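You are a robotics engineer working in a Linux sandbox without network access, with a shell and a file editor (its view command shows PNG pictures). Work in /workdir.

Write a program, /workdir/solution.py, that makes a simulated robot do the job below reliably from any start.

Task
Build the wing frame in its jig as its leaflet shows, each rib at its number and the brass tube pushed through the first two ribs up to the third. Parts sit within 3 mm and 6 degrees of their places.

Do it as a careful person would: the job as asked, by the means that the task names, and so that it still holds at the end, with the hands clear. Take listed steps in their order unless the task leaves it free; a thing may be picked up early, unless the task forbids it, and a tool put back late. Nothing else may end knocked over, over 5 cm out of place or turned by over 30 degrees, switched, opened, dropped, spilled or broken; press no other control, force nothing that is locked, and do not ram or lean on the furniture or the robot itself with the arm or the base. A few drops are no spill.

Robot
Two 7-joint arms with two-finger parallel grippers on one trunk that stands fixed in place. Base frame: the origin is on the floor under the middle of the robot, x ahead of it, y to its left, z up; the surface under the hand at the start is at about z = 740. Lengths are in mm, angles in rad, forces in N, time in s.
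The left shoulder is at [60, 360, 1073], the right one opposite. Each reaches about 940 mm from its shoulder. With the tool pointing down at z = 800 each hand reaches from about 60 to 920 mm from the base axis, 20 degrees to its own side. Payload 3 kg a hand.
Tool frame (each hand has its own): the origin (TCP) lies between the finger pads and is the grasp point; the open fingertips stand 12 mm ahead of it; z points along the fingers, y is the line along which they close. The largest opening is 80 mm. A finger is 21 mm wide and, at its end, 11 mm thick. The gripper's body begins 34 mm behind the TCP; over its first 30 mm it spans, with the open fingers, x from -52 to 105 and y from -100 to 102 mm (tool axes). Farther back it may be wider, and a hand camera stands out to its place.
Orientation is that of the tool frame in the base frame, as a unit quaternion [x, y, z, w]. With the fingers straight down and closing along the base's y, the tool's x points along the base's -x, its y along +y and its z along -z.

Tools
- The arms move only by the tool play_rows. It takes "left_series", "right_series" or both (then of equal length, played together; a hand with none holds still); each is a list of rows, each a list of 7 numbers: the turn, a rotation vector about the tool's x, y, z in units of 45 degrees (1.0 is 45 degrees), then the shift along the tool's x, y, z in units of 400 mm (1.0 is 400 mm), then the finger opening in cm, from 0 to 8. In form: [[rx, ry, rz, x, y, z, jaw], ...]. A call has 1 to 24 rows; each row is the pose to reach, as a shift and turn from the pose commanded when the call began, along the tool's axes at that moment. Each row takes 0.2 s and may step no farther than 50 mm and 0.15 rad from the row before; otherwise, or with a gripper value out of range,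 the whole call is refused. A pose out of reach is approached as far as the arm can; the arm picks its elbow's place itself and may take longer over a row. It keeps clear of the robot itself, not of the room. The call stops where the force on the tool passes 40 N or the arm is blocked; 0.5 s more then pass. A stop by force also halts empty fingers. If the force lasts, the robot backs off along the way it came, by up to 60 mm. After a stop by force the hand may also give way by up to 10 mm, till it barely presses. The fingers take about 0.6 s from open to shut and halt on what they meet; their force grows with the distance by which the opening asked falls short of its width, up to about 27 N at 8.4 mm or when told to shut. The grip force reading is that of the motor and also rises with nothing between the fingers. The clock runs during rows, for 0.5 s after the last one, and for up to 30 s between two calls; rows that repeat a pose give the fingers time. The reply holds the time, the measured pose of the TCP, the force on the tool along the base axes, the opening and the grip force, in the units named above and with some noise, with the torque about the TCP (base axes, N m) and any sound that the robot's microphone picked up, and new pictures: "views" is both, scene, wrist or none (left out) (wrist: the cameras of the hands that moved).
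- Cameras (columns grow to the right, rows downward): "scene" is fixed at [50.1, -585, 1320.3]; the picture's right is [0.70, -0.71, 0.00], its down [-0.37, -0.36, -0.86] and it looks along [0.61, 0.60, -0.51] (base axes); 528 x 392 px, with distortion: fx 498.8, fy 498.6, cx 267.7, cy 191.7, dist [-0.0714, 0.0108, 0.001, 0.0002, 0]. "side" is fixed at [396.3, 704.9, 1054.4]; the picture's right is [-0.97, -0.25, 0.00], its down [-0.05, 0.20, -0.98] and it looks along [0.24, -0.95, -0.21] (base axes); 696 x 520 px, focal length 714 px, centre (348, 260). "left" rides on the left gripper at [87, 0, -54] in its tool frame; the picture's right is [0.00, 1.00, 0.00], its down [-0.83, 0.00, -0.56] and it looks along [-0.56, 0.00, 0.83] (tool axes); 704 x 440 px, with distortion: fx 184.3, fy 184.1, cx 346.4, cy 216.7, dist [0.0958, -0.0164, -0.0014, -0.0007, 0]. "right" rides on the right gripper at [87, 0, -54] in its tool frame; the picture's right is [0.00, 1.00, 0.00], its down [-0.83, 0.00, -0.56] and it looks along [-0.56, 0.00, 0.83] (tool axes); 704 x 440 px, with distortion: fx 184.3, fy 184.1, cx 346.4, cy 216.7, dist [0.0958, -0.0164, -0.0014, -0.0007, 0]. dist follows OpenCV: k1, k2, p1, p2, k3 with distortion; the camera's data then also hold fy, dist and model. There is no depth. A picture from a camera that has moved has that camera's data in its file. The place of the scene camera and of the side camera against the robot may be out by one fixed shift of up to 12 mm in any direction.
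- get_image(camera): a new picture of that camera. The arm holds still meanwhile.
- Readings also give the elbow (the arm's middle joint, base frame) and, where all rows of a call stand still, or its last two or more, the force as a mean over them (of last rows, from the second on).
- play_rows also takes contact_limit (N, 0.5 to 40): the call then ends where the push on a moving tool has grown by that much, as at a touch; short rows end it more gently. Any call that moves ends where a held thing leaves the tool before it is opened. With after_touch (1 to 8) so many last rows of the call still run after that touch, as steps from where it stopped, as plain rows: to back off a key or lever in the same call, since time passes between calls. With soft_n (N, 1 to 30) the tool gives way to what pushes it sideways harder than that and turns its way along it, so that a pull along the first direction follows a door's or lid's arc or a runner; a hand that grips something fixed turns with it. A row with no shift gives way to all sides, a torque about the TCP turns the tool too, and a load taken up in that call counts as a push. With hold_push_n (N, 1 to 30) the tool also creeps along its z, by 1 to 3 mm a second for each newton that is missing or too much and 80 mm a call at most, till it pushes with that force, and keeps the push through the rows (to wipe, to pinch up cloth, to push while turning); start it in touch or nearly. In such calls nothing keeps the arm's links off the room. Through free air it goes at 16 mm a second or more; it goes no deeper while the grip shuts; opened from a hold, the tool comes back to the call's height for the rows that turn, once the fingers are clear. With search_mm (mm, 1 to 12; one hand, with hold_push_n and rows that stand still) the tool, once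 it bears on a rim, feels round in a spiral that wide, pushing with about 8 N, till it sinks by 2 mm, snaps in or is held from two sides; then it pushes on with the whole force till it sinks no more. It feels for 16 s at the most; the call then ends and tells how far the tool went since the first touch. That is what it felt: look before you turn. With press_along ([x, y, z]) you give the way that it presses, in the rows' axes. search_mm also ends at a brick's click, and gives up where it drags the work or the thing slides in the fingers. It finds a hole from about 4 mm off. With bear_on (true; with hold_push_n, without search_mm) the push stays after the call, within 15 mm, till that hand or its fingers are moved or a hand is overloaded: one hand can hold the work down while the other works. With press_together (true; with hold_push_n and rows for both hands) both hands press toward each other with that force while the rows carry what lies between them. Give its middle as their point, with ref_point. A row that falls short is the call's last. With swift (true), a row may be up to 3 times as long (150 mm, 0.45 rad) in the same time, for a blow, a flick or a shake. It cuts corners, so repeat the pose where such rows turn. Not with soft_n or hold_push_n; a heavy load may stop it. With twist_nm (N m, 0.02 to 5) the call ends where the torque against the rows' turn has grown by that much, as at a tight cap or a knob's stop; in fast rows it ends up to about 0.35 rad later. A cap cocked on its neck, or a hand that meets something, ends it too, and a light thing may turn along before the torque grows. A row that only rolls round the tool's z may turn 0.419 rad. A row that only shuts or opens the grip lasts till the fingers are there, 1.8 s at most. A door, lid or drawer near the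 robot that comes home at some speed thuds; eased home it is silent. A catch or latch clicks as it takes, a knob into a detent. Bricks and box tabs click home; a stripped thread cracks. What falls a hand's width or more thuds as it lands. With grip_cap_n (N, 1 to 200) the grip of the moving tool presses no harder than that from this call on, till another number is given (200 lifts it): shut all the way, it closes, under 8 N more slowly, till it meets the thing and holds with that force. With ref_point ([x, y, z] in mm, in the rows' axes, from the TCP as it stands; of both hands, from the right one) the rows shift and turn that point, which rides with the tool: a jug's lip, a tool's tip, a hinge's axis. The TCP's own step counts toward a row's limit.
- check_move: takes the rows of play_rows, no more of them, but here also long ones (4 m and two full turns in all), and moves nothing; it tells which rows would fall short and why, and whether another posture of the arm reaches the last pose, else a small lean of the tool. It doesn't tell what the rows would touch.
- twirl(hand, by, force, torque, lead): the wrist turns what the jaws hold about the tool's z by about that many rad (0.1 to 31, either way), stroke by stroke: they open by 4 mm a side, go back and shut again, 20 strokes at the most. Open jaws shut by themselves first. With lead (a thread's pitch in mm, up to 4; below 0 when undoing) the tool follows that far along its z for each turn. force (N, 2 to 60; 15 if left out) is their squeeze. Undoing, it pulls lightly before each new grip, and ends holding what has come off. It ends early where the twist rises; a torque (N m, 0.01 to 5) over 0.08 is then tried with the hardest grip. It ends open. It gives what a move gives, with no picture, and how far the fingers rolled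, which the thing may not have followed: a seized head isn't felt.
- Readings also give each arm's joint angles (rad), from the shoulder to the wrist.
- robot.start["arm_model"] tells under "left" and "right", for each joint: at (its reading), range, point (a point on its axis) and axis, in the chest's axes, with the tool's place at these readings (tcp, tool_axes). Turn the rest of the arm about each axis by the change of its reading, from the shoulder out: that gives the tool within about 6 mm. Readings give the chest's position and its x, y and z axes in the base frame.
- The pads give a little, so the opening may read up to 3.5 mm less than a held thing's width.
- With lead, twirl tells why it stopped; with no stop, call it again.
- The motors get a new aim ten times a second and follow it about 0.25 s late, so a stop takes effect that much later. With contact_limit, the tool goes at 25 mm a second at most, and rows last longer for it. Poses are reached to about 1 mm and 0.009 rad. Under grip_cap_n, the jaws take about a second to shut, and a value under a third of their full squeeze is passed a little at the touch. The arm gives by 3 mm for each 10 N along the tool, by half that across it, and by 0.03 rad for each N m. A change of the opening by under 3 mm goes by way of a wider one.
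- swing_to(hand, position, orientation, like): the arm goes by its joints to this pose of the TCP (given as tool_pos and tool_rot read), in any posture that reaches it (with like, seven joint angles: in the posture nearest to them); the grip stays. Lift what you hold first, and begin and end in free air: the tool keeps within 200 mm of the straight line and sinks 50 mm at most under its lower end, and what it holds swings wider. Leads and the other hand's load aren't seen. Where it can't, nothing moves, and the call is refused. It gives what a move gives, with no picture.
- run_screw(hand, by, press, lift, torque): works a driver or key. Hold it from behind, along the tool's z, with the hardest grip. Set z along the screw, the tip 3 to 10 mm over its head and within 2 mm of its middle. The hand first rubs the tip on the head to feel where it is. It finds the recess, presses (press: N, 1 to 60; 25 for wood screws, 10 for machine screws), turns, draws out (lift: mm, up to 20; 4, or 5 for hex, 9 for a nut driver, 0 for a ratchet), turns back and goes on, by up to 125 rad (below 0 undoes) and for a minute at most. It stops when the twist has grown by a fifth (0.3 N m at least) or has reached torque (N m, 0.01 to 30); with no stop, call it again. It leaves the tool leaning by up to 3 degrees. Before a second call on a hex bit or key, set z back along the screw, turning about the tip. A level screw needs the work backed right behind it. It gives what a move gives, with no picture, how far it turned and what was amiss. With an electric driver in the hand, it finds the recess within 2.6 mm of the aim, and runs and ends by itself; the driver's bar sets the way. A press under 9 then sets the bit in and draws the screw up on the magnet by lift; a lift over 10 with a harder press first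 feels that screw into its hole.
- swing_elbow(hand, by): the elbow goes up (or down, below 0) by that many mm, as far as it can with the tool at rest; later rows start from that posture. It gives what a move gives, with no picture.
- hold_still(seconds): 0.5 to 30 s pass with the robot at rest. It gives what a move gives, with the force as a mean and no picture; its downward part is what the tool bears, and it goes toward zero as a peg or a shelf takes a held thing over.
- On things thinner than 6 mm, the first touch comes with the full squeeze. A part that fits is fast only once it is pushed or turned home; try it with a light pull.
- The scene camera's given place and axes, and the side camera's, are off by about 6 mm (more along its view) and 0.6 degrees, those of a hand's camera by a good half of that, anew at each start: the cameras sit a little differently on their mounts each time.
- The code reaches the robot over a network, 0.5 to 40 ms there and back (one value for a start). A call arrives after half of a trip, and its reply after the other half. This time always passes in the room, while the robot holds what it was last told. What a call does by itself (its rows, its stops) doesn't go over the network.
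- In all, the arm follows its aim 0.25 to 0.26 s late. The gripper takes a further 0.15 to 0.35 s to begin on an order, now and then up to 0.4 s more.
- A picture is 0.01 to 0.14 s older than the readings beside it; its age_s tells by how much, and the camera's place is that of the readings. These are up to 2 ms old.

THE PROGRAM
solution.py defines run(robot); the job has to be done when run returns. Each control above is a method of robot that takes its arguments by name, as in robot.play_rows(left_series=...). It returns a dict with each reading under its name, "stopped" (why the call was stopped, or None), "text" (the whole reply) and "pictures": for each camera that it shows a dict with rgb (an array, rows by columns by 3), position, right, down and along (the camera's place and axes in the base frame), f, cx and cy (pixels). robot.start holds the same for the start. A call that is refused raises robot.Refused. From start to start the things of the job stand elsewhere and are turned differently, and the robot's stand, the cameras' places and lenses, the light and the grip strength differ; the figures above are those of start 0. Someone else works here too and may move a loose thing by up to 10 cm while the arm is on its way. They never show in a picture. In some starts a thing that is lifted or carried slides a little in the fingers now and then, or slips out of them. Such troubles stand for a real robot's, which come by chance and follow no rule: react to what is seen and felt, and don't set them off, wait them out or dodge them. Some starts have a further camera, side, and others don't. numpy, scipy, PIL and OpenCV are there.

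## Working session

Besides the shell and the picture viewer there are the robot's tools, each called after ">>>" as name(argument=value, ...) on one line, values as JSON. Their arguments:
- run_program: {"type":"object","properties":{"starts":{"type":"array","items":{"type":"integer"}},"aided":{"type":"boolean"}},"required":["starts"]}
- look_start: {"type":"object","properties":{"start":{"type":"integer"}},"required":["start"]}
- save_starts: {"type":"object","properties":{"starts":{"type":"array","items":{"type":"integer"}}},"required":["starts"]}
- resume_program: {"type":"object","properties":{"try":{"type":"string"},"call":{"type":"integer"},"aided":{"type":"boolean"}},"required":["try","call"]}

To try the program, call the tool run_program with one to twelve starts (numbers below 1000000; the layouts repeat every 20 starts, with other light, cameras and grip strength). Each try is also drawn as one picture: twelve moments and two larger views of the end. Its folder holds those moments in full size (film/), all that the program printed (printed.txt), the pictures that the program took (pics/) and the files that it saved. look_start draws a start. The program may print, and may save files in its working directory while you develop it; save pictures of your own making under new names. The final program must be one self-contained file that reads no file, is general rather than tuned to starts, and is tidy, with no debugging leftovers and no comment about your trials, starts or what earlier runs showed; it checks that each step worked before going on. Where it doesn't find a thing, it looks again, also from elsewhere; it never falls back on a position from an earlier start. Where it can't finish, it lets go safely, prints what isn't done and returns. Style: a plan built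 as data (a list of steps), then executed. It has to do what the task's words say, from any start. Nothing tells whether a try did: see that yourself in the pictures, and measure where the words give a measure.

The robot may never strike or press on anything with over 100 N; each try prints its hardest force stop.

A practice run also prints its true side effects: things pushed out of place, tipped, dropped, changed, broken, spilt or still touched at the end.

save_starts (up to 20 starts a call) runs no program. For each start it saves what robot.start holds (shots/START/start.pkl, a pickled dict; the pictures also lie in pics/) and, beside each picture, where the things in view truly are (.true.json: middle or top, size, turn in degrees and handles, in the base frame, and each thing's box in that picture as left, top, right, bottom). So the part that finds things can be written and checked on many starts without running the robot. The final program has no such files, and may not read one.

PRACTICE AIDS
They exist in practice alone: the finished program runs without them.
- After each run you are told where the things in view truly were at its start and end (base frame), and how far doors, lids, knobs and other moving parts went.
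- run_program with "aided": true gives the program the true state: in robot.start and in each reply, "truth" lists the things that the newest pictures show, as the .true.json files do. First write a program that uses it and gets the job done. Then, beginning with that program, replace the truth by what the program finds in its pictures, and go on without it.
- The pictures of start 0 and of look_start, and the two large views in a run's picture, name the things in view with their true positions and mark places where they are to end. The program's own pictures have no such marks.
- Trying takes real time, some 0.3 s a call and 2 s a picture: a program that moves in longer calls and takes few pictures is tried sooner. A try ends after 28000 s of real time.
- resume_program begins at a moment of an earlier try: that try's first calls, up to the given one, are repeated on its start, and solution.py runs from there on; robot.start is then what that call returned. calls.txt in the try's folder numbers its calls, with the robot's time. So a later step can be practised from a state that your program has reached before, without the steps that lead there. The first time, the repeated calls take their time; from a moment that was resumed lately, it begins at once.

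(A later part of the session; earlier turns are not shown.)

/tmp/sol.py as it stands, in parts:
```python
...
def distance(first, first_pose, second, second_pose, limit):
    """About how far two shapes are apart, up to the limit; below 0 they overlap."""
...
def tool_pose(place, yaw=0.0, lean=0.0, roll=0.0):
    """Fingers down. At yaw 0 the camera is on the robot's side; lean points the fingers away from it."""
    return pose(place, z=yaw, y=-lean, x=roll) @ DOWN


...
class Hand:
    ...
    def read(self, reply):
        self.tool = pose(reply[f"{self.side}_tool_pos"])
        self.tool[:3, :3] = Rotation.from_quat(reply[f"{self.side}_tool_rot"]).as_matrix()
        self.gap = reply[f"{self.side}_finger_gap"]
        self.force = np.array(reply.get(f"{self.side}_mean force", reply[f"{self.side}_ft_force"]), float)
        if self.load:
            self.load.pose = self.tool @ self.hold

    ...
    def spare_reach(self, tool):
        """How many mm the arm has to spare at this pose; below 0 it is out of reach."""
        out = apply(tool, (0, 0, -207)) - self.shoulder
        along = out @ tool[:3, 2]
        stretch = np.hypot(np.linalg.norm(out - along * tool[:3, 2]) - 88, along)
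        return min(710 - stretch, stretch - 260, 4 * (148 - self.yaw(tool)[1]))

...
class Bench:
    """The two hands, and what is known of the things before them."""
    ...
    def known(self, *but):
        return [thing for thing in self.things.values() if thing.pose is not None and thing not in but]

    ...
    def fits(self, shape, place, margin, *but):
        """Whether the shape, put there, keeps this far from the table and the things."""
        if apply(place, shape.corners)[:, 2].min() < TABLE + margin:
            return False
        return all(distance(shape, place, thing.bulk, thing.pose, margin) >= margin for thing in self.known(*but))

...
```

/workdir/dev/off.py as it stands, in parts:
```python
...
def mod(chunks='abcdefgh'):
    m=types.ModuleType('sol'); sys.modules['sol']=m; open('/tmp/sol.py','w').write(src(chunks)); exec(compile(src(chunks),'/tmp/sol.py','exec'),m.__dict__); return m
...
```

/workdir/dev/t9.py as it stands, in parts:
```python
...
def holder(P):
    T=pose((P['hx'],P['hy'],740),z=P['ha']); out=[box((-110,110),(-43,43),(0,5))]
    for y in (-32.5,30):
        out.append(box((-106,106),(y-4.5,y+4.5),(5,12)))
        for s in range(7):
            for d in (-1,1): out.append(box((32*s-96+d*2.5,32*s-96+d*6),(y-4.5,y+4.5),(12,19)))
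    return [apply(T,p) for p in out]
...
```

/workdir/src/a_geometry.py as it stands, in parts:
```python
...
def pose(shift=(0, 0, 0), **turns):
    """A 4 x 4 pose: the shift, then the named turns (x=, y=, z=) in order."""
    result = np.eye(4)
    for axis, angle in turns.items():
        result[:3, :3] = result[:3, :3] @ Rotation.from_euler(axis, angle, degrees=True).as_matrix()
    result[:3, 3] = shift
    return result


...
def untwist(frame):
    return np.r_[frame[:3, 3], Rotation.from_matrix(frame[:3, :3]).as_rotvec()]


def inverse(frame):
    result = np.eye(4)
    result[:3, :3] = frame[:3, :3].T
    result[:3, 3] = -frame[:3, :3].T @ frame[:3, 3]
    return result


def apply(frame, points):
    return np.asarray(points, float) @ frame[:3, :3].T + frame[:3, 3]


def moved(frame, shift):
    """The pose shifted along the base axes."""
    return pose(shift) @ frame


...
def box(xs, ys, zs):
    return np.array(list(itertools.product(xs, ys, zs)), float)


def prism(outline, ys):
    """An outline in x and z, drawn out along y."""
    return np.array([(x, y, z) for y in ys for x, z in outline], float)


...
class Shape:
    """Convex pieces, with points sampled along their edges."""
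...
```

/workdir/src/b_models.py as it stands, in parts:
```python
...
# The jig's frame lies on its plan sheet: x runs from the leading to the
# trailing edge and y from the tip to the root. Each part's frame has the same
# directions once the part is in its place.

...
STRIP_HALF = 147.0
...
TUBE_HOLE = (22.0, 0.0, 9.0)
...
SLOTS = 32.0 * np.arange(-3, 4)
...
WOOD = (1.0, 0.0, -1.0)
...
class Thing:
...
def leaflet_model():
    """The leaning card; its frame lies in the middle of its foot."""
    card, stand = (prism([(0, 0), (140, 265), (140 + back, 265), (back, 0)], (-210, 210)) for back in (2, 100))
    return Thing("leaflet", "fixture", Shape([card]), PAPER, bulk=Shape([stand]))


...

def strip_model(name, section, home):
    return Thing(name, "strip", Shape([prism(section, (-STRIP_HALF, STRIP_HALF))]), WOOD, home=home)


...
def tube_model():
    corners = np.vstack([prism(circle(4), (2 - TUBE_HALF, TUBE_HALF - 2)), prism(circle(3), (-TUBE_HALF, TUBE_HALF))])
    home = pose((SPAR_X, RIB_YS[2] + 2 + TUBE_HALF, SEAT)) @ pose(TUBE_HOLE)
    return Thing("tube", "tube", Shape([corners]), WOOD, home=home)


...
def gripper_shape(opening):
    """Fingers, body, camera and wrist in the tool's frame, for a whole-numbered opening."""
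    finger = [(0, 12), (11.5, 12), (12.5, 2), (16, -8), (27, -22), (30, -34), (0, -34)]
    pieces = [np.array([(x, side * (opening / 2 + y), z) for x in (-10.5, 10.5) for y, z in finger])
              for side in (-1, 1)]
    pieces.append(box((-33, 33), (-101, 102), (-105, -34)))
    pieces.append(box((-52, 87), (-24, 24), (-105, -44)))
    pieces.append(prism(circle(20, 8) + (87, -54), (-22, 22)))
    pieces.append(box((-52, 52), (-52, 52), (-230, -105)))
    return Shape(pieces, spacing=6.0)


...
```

```bash
cd /workdir && python - <<'E'
s=open('src/a_geometry.py').read()
s=s.replace('''        result[:3, :3] = result[:3, :3] @ Rotation.from_euler(axis, angle, degrees=True).as_matrix()
''','''        result[:3, :3] = result[:3, :3] @ cv2.Rodrigues(np.radians(angle) * np.eye(3)["xyz".index(axis)])[0]
''')
open('src/a_geometry.py','w').write(s)
s=open('src/b_models.py').read()
s=s.replace('''# trailing edge and y from the tip to the root. Each part's frame has the same
# directions once the part is in its place.''','''# trailing edge and y from the tip to the root. A part's frame has x along its
# length, from nose to tail or from tip to root, and y across it.''')
s=s.replace("(140, 265), (140 + back, 265)","(134, 265), (134 + back, 265)")
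s=s.replace('''def strip_model(name, section, home):
    return Thing(name, "strip", Shape([prism(section, (-STRIP_HALF, STRIP_HALF))]), WOOD, home=home)''','''def strip_model(name, section, line):
    corners = apply(pose(z=-90), prism(section, (-STRIP_HALF, STRIP_HALF)))
    return Thing(name, "strip", Shape([corners]), WOOD, home=line @ pose(z=90))''')
s=s.replace('''@ pose(TUBE_HOLE)
    return Thing("tube", "tube", Shape([corners]), WOOD, home=home)''','''@ pose(TUBE_HOLE, z=90)
    return Thing("tube", "tube", Shape([apply(pose(z=-90), corners)]), WOOD, home=home)''')
s=s.replace("box((-33, 33), (-101, 102), (-105, -34))","box((-34, 34), (-103, 103), (-105, -33))")
open('src/b_models.py','w').write(s)
E
cat > dev/layouts.py <<'E'
from off import *
import re,ast
def truths():
    D={}
    for l in open('/workdir/all.txt'):
        if l.startswith('====='): cur=int(l.split()[1]);D[cur]={}
        else:
            m=re.match(r'\s+(.*?) (\[.*?\]) (\[.*?\]) (\S+) (\[.*\])',l)
            D[cur].setdefault(m[1],[]).append((np.array(ast.literal_eval(m[2])),float(m[4])))
    return D
D=truths()
class Rb: start={f'{s}_{k}':v for s in('left','right') for k,v in dict(tool_pos=[430,470 if s=='left' else -470,1010],tool_rot=[0,1,0,0],finger_gap=80,ft_force=[0,0,0]).items()}
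ORD='first second third fourth fifth sixth seventh'.split(); SLOT={5:0,3:1,7:2,1:3,4:4,6:5,2:6}
def bench(S,n):
    pose=S.pose; d=D[n]; B=S.Bench(Rb); K=B.things
    c,y=d['wing jig'][0]; B.jig.pose=pose((c[0],c[1],754.2),z=y+90)
    jx,jy=(589,-170) if n==0 else c[:2]
    B.leaflet.pose=pose((jx+249.5,jy+90,740))
    c,y=d['balsa trailing edge'][0]; B.rack.pose=pose((c[0],c[1],740),z=y+90)@pose((-48,0,0))
    for nm,x in (('trailing edge',48),('leading edge',21),('lower spar',-2),('upper spar',-25)): K[nm].pose=B.rack.pose@pose((x,0,18),z=90)
    c,y=d['balsa tip block'][0]; K['tip block'].pose=pose((c[0],c[1],740),z=y+90)
    c,y=d['brass joiner tube'][0]; y=y if y>0 else y+180; K['tube'].pose=pose(c,z=y,y=-12 if n in(8,13) else 0)
    for k in range(7):
        if ORD[k]+' rib' in d:
            c,y=d[ORD[k]+' rib'][0]; t=K[f'rib {k+1}']; mid=(t.shape.low+t.shape.high)[0]/2
            B.holder.pose=pose((c[0],c[1],740),z=y)@pose((-S.SLOTS[SLOT[k+1]],15.5-mid,0)); break
    for k in range(7): K[f'rib {k+1}'].pose=B.holder.pose@pose((S.SLOTS[SLOT[k+1]],-15.5,12),z=90)
    return B
E
cat > src/f_grip.py <<'E'


# ---------------------------------------------------------------- choosing grips

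@dataclass(frozen=True)
class Handling:
    """How a kind of part is gripped. spots: (along, height) in its frame, the best first."""
    spots: tuple
    rolls: tuple
    force: float


HANDLING = {
    "block": Handling(((-3, 15), (-3, 18), (10, 15), (-14, 15)), (0, 5, 10), 12),
    "strip": Handling(((-54.8, 8.5), (-10.8, 8.5), (77.2, 8.5)), (0, 3, 6, 9, 12, 15), 12),
    "rib": Handling(((19.5, 15), (19.5, 18)), (0,), 12),
    "tube": Handling(((38, 6.5), (38, 9), (38, 10.5)), (0,), 20),
}
LEANS = (0, 8, -8, 16, -16, 24, -24)
PLAYS = (6.0, 4.0, 2.5, 1.6, 1.2)
RELEASE = 4.0


@dataclass
class Grip:
    """pick: the tool's pose in the part's frame; hold: the part's pose in the tool's frame once gripped."""
    hand: Hand
    pick: np.ndarray
    hold: np.ndarray
    opening: float
    cost: float


def width_of(part):
    return part.shape.high[1] - part.shape.low[1]


def choose_grip(bench, part, source, stations):
    """The best grip that takes the part from the source pose to all the stations, or None."""
    handling, options = HANDLING[part.kind], []
    rolls = sorted({sign * roll for roll in handling.rolls for sign in (-1, 1)})
    for hand, (rank, (along, height)), flip, lean in itertools.product(
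            bench.hands, enumerate(handling.spots), (0, 180), LEANS):
        square = tool_pose((along, 0, height), flip, lean)
        spare = min(hand.spare_reach(station @ square) for station in stations)
        for roll in rolls if spare > 3 else ():
            pick = pose((0, 0, part.shape.high[2] / 2), x=roll) @ moved(square, (0, 0, -part.shape.high[2] / 2))
            least = min(spare, hand.spare_reach(source @ pick))
            across = width_of(part) + part.shape.high[2] * np.sin(np.radians(abs(roll)))
            cost = 3 * rank + flip / 45 + 0.3 * abs(lean) + 0.8 * abs(roll) + 0.3 * max(0, 25 - least)
            options += [(Grip(hand, pick, inverse(square), across + 2 * play, cost + 20 / play), play)
                        for play in PLAYS if least > 3]
    releasing = gripper_shape(round(width_of(part) + RELEASE))
    for grip, play in sorted(options, key=lambda option: option[0].cost):
        if (bench.fits(gripper_shape(round(grip.opening)), source @ grip.pick, min(0.7 * play, 3.0), part)
                and all(bench.fits(releasing, station @ inverse(grip.hold), 0.8, part) for station in stations)):
            return grip
    return None
E
cat > dev/t16.py <<'E'
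from layouts import *
S=mod('abcdef'); pose=S.pose
def desc(g):
    if g is None: return '-'
    e=S.Rotation.from_matrix((S.inverse(g.hold)@S.DOWN)[:3,:3]).as_euler('ZYX',degrees=True); r=np.degrees(np.linalg.norm(S.untwist(g.pick@g.hold)[3:]))
    return '%s%s x%.0f z%.0f l%.0f r%.0f o%.0f c%.0f'%(g.hand.side[0].upper(),'f' if abs(e[0])>90 else '',*S.inverse(g.hold)[[0,2],3],-e[1],r,g.opening,g.cost)
if __name__=='__main__':
  for n in map(int,sys.argv[1:]) if sys.argv[1:] else range(20):
    B=bench(S,n); K=B.things; t0=time.time(); out=[]
    for nm in ['tip block','lower spar','leading edge','trailing edge',*[f'rib {k}' for k in range(1,8)],'upper spar','tube']:
        p=K[nm]; home=B.jig.pose@p.home
        st=[home] if nm!='tube' else [home@pose((x,0,0)) for x in (22,95)]
        g=S.choose_grip(B,p,p.pose,st)
        s=desc(g)
        if g is None and nm.endswith('edge'):
            s=' / '.join('%d:'%d+desc(S.choose_grip(B,p,p.pose@pose((0,d,0)),st)) for d in ((10,16,22) if nm[0]=='l' else (35,40,45)))
        out.append(nm[:1]+nm[-1]+': '+s)
        p.pose=home; B.built.append(p)
    print(n,'%.0fs'%(time.time()-t0),' | '.join(out),flush=True)
E
python dev/t16.py 0 16 19
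```

```text
0 18s tk: - | lr: - | le: 10:R x-55 z8 l0 r15 o16 c20 / 16:R x-55 z8 l0 r12 o12 c26 / 22:- | te: 35:R x-55 z8 l0 r15 o21 c24 / 40:- / 45:- | r1: R x20 z15 l0 r0 o12 c5 | r2: Lf x20 z15 l0 r0 o12 c9 | r3: R x20 z15 l0 r0 o12 c5 | r4: R x20 z15 l0 r0 o12 c5 | r5: R x20 z15 l0 r0 o16 c3 | r6: R x20 z15 l8 r0 o16 c6 | r7: R x20 z15 l0 r0 o16 c3 | ur: R x77 z8 l0 r0 o20 c9 | te: -
16 11s tk: - | lr: - | le: 10:R x-55 z8 l0 r15 o16 c20 / 16:R x-55 z8 l0 r12 o12 c26 / 22:- | te: 35:R x-55 z8 l0 r15 o21 c24 / 40:- / 45:- | r1: R x20 z15 l0 r0 o12 c5 | r2: Lf x20 z15 l8 r0 o16 c11 | r3: R x20 z15 l0 r0 o12 c5 | r4: R x20 z15 l0 r0 o12 c5 | r5: R x20 z15 l0 r0 o16 c3 | r6: R x20 z15 l8 r0 o16 c9 | r7: R x20 z15 l0 r0 o16 c3 | ur: R x-55 z8 l0 r0 o20 c3 | te: -
19 7s tk: - | lr: - | le: 10:R x-55 z8 l0 r9 o18 c14 / 16:R x-55 z8 l0 r6 o14 c15 / 22:- | te: 35:R x-55 z8 l0 r9 o22 c17 / 40:R x-55 z8 l0 r6 o20 c21 / 45:- | r1: Lf x20 z15 l0 r0 o12 c9 | r2: Lf x20 z15 l0 r0 o12 c9 | r3: Lf x20 z15 l0 r0 o12 c9 | r4: Lf x20 z15 l0 r0 o12 c9 | r5: R x20 z15 l0 r0 o16 c3 | r6: Lf x20 z15 l0 r0 o16 c7 | r7: Lf x20 z15 l-8 r0 o16 c10 | ur: R x77 z8 l16 r6 o21 c22 | te: -
```

```bash
cd /workdir && cat > dev/t17.py <<'E'
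from layouts import *
S=mod('abcdef'); pose=S.pose
B=bench(S,19); K=B.things
p=K['lower spar']
for src in (p.pose,B.jig.pose@p.home):
  for o in (10,11,12):
    T=src@S.tool_pose((-54.8,0,8.5)); print(o,[(t.name,round(S.distance(S.gripper_shape(o),T,t.bulk,t.pose,6),1)) for t in B.known(p) if S.distance(S.gripper_shape(o),T,t.bulk,t.pose,6)<6],B.hands[0].spare_reach(T))
for n in range(20):
  B=bench(S,n); K=B.things; p=K['tip block']; r=[]
  for h in B.hands:
    for f in (0,180):
      r.append('%s%d %4.0f %4.0f'%(h.side[0],f//180,h.spare_reach(p.pose@S.tool_pose((-3,0,15),f)),h.spare_reach(B.jig.pose@p.home@S.tool_pose((-3,0,15),f))))
  print(n,' | '.join(r),[round(S.distance(S.gripper_shape(36),p.pose@S.tool_pose((-3,0,15)),t.bulk,t.pose,20)) for t in (B.leaflet,B.holder,K['rib 2'],B.rack)])
E
python dev/t17.py
```

```text
10 [('stick holder', np.float64(5.3)), ('leaflet', np.float64(4.6)), ('upper spar', np.float64(-1.3)), ('leading edge', np.float64(-1.1))] 4.327960762747807
11 [('stick holder', np.float64(5.3)), ('leaflet', np.float64(4.6)), ('upper spar', np.float64(-1.8)), ('leading edge', np.float64(-1.5))] 4.327960762747807
12 [('stick holder', np.float64(5.3)), ('leaflet', np.float64(4.6)), ('upper spar', np.float64(-2.2)), ('leading edge', np.float64(-2.0))] 4.327960762747807
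10 [('jig', np.float64(5.7))] 189.1126602645652
11 [('jig', np.float64(5.7))] 189.1126602645652
12 [('jig', np.float64(5.7))] 189.1126602645652
0 r0 -107  178 | r1 -107   34 | l0  -43  -75 | l1   24  -75 [-2, 20, 15, 20]
1 r0 -185  209 | r1 -185  109 | l0  -50  -13 | l1   17  -13 [7, 20, 13, 20]
2 r0   19  125 | r1 -124   49 | l0    7  -68 | l1   53  -68 [-13, 20, 13, 20]
3 r0 -150  219 | r1 -150   90 | l0  -78  -49 | l1   24  -49 [20, 14, 14, 20]
4 r0  -21  127 | r1 -123   74 | l0   16  -26 | l1   58  -26 [-28, 20, 16, 20]
5 r0 -136  182 | r1 -136   94 | l0   14  -17 | l1   46  -17 [-5, 20, 17, 20]
6 r0  -72  146 | r1  -79  121 | l0   64   53 | l1  108   53 [-12, 19, 16, 20]
7 r0  -51  176 | r1  -51   72 | l0  -65  -56 | l1   36  -56 [-8, 16, 16, 20]
8 r0 -120  182 | r1 -120   94 | l0  -15  -17 | l1   34  -17 [-29, 20, 16, 20]
9 r0  -58  174 | r1  -58   49 | l0 -115  -96 | l1   18  -96 [2, 20, 13, 20]
10 r0  -89  193 | r1  -89  115 | l0  -42   21 | l1   55   21 [-9, 20, 13, 20]
11 r0  -57  174 | r1 -107   49 | l0   36  -96 | l1   36  -96 [-3, 20, 14, 20]
12 r0 -116  223 | r1 -116   50 | l0  -49 -125 | l1  -49 -125 [-34, 20, 16, 20]
13 r0  -27  176 | r1  -86   72 | l0  -24  -56 | l1   12  -56 [-11, 20, 20, 20]
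14 r0 -125  219 | r1 -125   90 | l0  -65  -49 | l1  -14  -49 [-23, 20, 20, 20]
15 r0  -79  134 | r1  -89   98 | l0  -22   14 | l1  104   14 [-6, 6, 7, 20]
16 r0  -70  223 | r1  -86   50 | l0  -71 -125 | l1  -71 -125 [-32, 18, 16, 20]
17 r0  -22  127 | r1  -74   74 | l0  -45  -26 | l1   70  -26 [-19, 20, 17, 20]
18 r0  -66  134 | r1  -76   98 | l0  -37   14 | l1  100   14 [-16, 13, 15, 20]
19 r0 -198  209 | r1 -198  109 | l0   15  -13 | l1   15  -13 [-5, 7, 11, 20]
```

```bash
cd /workdir && python - <<'E'
s=open('src/b_models.py').read()
s=s.replace('''    finger = [(0, 12), (11.5, 12), (12.5, 2), (16, -8), (27, -22), (30, -34), (0, -34)]
    pieces = [np.array([(x, side * (opening / 2 + y), z) for x in (-10.5, 10.5) for y, z in finger])
              for side in (-1, 1)]
''','''    tip = [(0, 12), (11.2, 12), (12.2, 2), (0, 2)]
    shank = [(0, 2), (12.2, 2), (27, -22), (30, -34), (0, -34)]
    pieces = [np.array([(x, side * (opening / 2 + y), z) for x in (-10.5, 10.5) for y, z in outline])
              for side in (-1, 1) for outline in (tip, shank)]
''')
open('src/b_models.py','w').write(s)
E
cat > src/f_grip.py <<'E'


# ---------------------------------------------------------------- choosing grips

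@dataclass(frozen=True)
class Handling:
    """How a kind of part is gripped. spots: (along, height) in its frame, the best first."""
    spots: tuple
    rolls: tuple
    force: float


HANDLING = {
    "block": Handling(((-3, 15), (-3, 18), (10, 15), (-14, 15)), (0, 5, -5, 10, -10, 14, -14), 12),
    "strip": Handling(((-54.8, 9.5), (-10.8, 9.5), (77.2, 9.5)), (0, 3, -3, 6, -6, 9, -9, 12, -12, 15, -15), 12),
    "rib": Handling(((19.5, 15), (19.5, 18)), (0,), 12),
    "tube": Handling(((19, 6.5), (19, 8.5)), (0,), 20),
}
LEANS = (0, 8, -8, 16, -16, 24, -24)
PLAYS = (1.2, 1.6, 2.5, 4.0, 6.0)
RELEASE = 4.0


@dataclass
class Grip:
    """pick: the tool's pose in the part's frame; hold: the part's pose in the tool's frame once gripped."""
    hand: Hand
    pick: np.ndarray
    hold: np.ndarray
    opening: float
    cost: float


def width_of(part):
    return part.shape.high[1] - part.shape.low[1]


def choose_grip(bench, part, source, stations):
    """The best grip that takes the part from the source pose to all the stations, or None."""
    handling, half = HANDLING[part.kind], part.shape.high[2] / 2
    releasing = gripper_shape(round(width_of(part) + RELEASE))
    options = []
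    for hand, (rank, (along, height)), flip, lean in itertools.product(
            bench.hands, enumerate(handling.spots), (0, 180), LEANS):
        square = tool_pose((along, 0, height), flip, lean)
        spare = min(hand.spare_reach(station @ square) for station in stations)
        for roll in handling.rolls if spare > 3 else ():
            pick = pose((0, 0, half), x=roll) @ moved(square, (0, 0, -half))
            least = min(spare, hand.spare_reach(source @ pick))
            cost = 3 * rank + flip / 45 + 0.3 * abs(lean) + 0.8 * abs(roll) + 0.3 * max(0, 25 - least)
            if least > 3:
                across = width_of(part) + 2 * half * np.sin(np.radians(abs(roll)))
                options.append(Grip(hand, pick, inverse(square), across, cost))
    best = None
    for grip in sorted(options, key=lambda option: option.cost):
        if best and best.cost < grip.cost + 20 / PLAYS[-1]:
            break
        plays = list(itertools.takewhile(lambda play: bench.fits(
            gripper_shape(round(grip.opening + 2 * play)), source @ grip.pick, min(0.7 * play, 3.0), part), PLAYS))
        if plays and all(bench.fits(releasing, station @ inverse(grip.hold), 0.8, part) for station in stations):
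            grip.opening += 2 * plays[-1]
            grip.cost += 20 / plays[-1]
            best = grip if not best or grip.cost < best.cost else best
    return best
E
cat > dev/t16.py <<'E'
from layouts import *
S=mod('abcdef'); pose=S.pose
def desc(g):
    if g is None: return '-'
    e=S.Rotation.from_matrix((S.inverse(g.hold)@S.DOWN)[:3,:3]).as_euler('ZYX',degrees=True); r=np.degrees(np.linalg.norm(S.untwist(g.pick@g.hold)[3:]))
    return '%s%s x%.0f z%.0f l%.0f r%.0f o%.0f c%.0f'%(g.hand.side[0].upper(),'f' if abs(e[0])>90 else '',*S.inverse(g.hold)[[0,2],3],-e[1],r,g.opening,g.cost)
if __name__=='__main__':
  for n in map(int,sys.argv[1:]) if sys.argv[1:] else range(20):
    B=bench(S,n); K=B.things; t0=time.time(); out=[]
    for nm in ['tip block','lower spar','leading edge','trailing edge',*[f'rib {k}' for k in range(1,8)],'upper spar','tube']:
        p=K[nm]; home=B.jig.pose@p.home
        st=[home] if nm!='tube' else [home@pose((x,0,0)) for x in (40,95)]
        g=S.choose_grip(B,p,p.pose,st)
        s=desc(g)
        if g is None and nm.endswith('edge'):
            s=' / '.join('%d:'%d+desc(S.choose_grip(B,p,p.pose@pose((0,d,0)),st)) for d in ((16,) if nm[0]=='l' else (36,42)))
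        if nm=='tip block' and (g is None or g.cost>25):
            rest=B.jig.pose@pose((-18,-10,0),z=90)
            s+=' ; '+' / '.join('%d:'%d+desc(S.choose_grip(B,p,p.pose@pose((0,d,0)),[rest])) for d in (0,10,20))+' => '+desc(S.choose_grip(B,p,rest,st))
        if nm.startswith('rib') and g and g.cost<14: s=None
        if s: out.append(nm[:1]+nm[-1]+': '+s)
        p.pose=home; B.built.append(p)
    print(n,'%.0fs'%(time.time()-t0),' | '.join(out),flush=True)
E
(python dev/t16.py 0 1 2 3 4 5 6 7 8 9 > /tmp/a.txt &  OMP_NUM_THREADS=1 python dev/t16.py 10 11 12 13 14 15 16 17 18 19 > /tmp/b.txt; wait); cat /tmp/a.txt /tmp/b.txt
```

```text
0 6s tk: - ; 0:- / 10:- / 20:- => - | lr: R x-55 z10 l0 r6 o11 c21 | le: 16:R x-55 z10 l0 r12 o15 c18 | te: 36:R x-55 z10 l0 r15 o22 c20 / 42:R x-55 z10 l0 r12 o20 c22 | ur: R x77 z10 l0 r0 o20 c9 | te: R x19 z6 l0 r0 o11 c12
1 1s tk: Lf x-3 z18 l-8 r0 o42 c19 | lr: R x-55 z10 l0 r6 o11 c25 | le: 16:R x-55 z10 l0 r12 o15 c18 | te: 36:R x-55 z10 l0 r15 o22 c20 / 42:R x-55 z10 l0 r12 o20 c23 | ur: R x-55 z10 l0 r3 o20 c6 | te: -
2 4s tk: R x-3 z18 l16 r5 o34 c24 | lr: R x-55 z10 l0 r6 o11 c21 | le: 16:R x-55 z10 l0 r12 o15 c18 | te: 36:R x-55 z10 l0 r15 o22 c20 / 42:R x-55 z10 l0 r12 o20 c22 | ur: R x77 z10 l0 r0 o20 c9 | te: R x19 z6 l0 r0 o11 c12
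3 3s tk: - ; 0:- / 10:- / 20:- => - | lr: R x-55 z10 l0 r0 o11 c15 | le: 16:R x-55 z10 l0 r3 o21 c7 | te: 36:R x-55 z10 l0 r6 o29 c9 / 42:R x-55 z10 l0 r3 o21 c12 | ur: R x-55 z10 l0 r0 o11 c12 | te: -
4 4s tk: - ; 0:- / 10:- / 20:- => - | lr: R x-55 z10 l0 r6 o11 c21 | le: 16:R x-55 z10 l0 r9 o15 c15 | te: 36:R x-55 z10 l0 r15 o22 c20 / 42:R x-55 z10 l0 r9 o20 c20 | ur: R x77 z10 l0 r0 o20 c9 | te: R x19 z6 l0 r0 o11 c12
5 4s tk: - ; 0:- / 10:- / 20:- => - | lr: R x-55 z10 l0 r3 o11 c19 | le: 16:R x-55 z10 l0 r9 o18 c12 | te: 36:R x-55 z10 l0 r12 o22 c18 / 42:R x77 z10 l0 r6 o22 c19 | ur: R x77 z10 l0 r0 o20 c9 | te: R x19 z6 l0 r0 o13 c8
6 3s tk: L x-3 z18 l16 r5 o34 c24 | lr: R x-55 z10 l0 r0 o11 c12 | le: 16:R x-55 z10 l0 r6 o17 c10 | te: 36:R x-55 z10 l0 r9 o29 c11 / 42:R x-55 z10 l0 r6 o22 c13 | ur: R x77 z10 l0 r0 o20 c9 | te: R x19 z6 l0 r0 o10 c17
7 4s tk: - ; 0:- / 10:- / 20:- => - | lr: R x77 z10 l0 r0 o11 c18 | le: 16:R x-55 z10 l0 r9 o18 c12 | te: 36:R x-55 z10 l0 r12 o25 c15 / 42:R x-11 z10 l0 r6 o22 c16 | ur: R x77 z10 l0 r0 o20 c9 | te: R x19 z6 l0 r0 o13 c8
8 3s tk: - ; 0:- / 10:- / 20:- => - | lr: R x-55 z10 l0 r0 o11 c12 | le: 16:R x-55 z10 l0 r6 o17 c10 | te: 36:R x-55 z10 l0 r9 o29 c11 / 42:R x-55 z10 l0 r6 o22 c13 | ur: R x-55 z10 l0 r0 o20 c3 | te: -
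9 5s tk: - ; 0:- / 10:- / 20:- => - | lr: R x-55 z10 l0 r6 o11 c21 | le: 16:R x-55 z10 l0 r12 o15 c18 | te: 36:R x-55 z10 l0 r15 o22 c20 / 42:R x-55 z10 l0 r12 o20 c22 | ur: R x77 z10 l0 r0 o20 c9 | te: R x19 z6 l0 r0 o11 c12
10 5s tk: Lf x-3 z18 l0 r10 o35 c33 ; 0:- / 10:- / 20:- => - | lr: R x-55 z10 l0 r3 o11 c19 | le: 16:R x-55 z10 l0 r9 o18 c12 | te: 36:R x-55 z10 l0 r12 o25 c15 / 42:R x-55 z10 l0 r9 o20 c20 | ur: R x-55 z10 l0 r0 o11 c12 | te: R x19 z6 l0 r0 o13 c8
11 4s tk: - ; 0:- / 10:- / 20:- => - | lr: R x-55 z10 l0 r0 o11 c12 | le: 16:R x-55 z10 l0 r3 o21 c6 | te: 36:R x-55 z10 l0 r9 o29 c11 / 42:R x-55 z10 l0 r3 o21 c10 | ur: R x77 z10 l0 r0 o20 c9 | te: -
12 3s tk: - ; 0:- / 10:- / 20:- => - | lr: R x-55 z10 l0 r0 o11 c12 | le: 16:R x-55 z10 l0 r3 o21 c6 | te: 36:R x-55 z10 l0 r9 o29 c11 / 42:R x-55 z10 l0 r3 o21 c10 | ur: R x77 z10 l0 r0 o20 c10 | te: R x19 z6 l0 r0 o16 c5
13 4s tk: - ; 0:- / 10:- / 20:- => - | lr: R x-55 z10 l0 r6 o11 c21 | le: 16:R x-55 z10 l0 r12 o15 c18 | te: 36:R x-55 z10 l0 r15 o22 c20 / 42:R x-55 z10 l0 r12 o20 c22 | ur: R x-55 z10 l0 r0 o20 c3 | te: R x19 z6 l0 r0 o20 c3
14 3s tk: - ; 0:- / 10:- / 20:- => - | lr: R x-55 z10 l0 r3 o11 c21 | le: 16:R x-55 z10 l0 r9 o18 c12 | te: 36:R x-55 z10 l0 r12 o25 c15 / 42:R x-55 z10 l0 r9 o20 c20 | ur: R x-55 z10 l0 r0 o11 c12 | te: R x19 z6 l0 r0 o13 c8
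15 3s tk: Lf x10 z15 l0 r0 o42 c19 | lr: R x-55 z10 l0 r0 o11 c12 | le: 16:R x-55 z10 l0 r6 o17 c10 | te: 36:R x-55 z10 l0 r9 o29 c11 / 42:R x-55 z10 l0 r6 o22 c13 | ur: R x77 z10 l0 r0 o20 c9 | te: R x19 z6 l0 r0 o13 c8
16 3s tk: - ; 0:- / 10:- / 20:- => - | lr: R x-55 z10 l0 r6 o11 c21 | le: 16:R x-55 z10 l0 r12 o15 c18 | te: 36:R x-55 z10 l0 r15 o22 c20 / 42:R x-55 z10 l0 r12 o20 c22 | ur: R x-55 z10 l0 r0 o20 c3 | te: -
17 5s tk: - ; 0:- / 10:- / 20:- => - | lr: R x-55 z10 l0 r3 o11 c19 | le: 16:R x-55 z10 l0 r9 o18 c12 | te: 36:R x-55 z10 l0 r12 o25 c15 / 42:R x-55 z10 l0 r6 o20 c17 | ur: R x77 z10 l0 r0 o20 c9 | te: -
18 5s tk: - ; 0:- / 10:- / 20:- => - | lr: R x-55 z10 l0 r6 o11 c21 | le: 16:R x-55 z10 l0 r12 o15 c18 | te: 36:R x-55 z10 l0 r15 o22 c20 / 42:R x-55 z10 l0 r12 o20 c22 | ur: R x77 z10 l0 r0 o20 c9 | te: R x19 z6 l0 r0 o11 c12
19 3s tk: - ; 0:- / 10:- / 20:- => - | lr: R x-55 z10 l0 r0 o11 c19 | le: 16:R x-55 z10 l0 r3 o21 c11 | te: 36:R x-55 z10 l0 r9 o29 c12 / 42:R x-55 z10 l0 r6 o22 c15 | ur: R x-55 z10 l0 r0 o11 c12 | te: -
```

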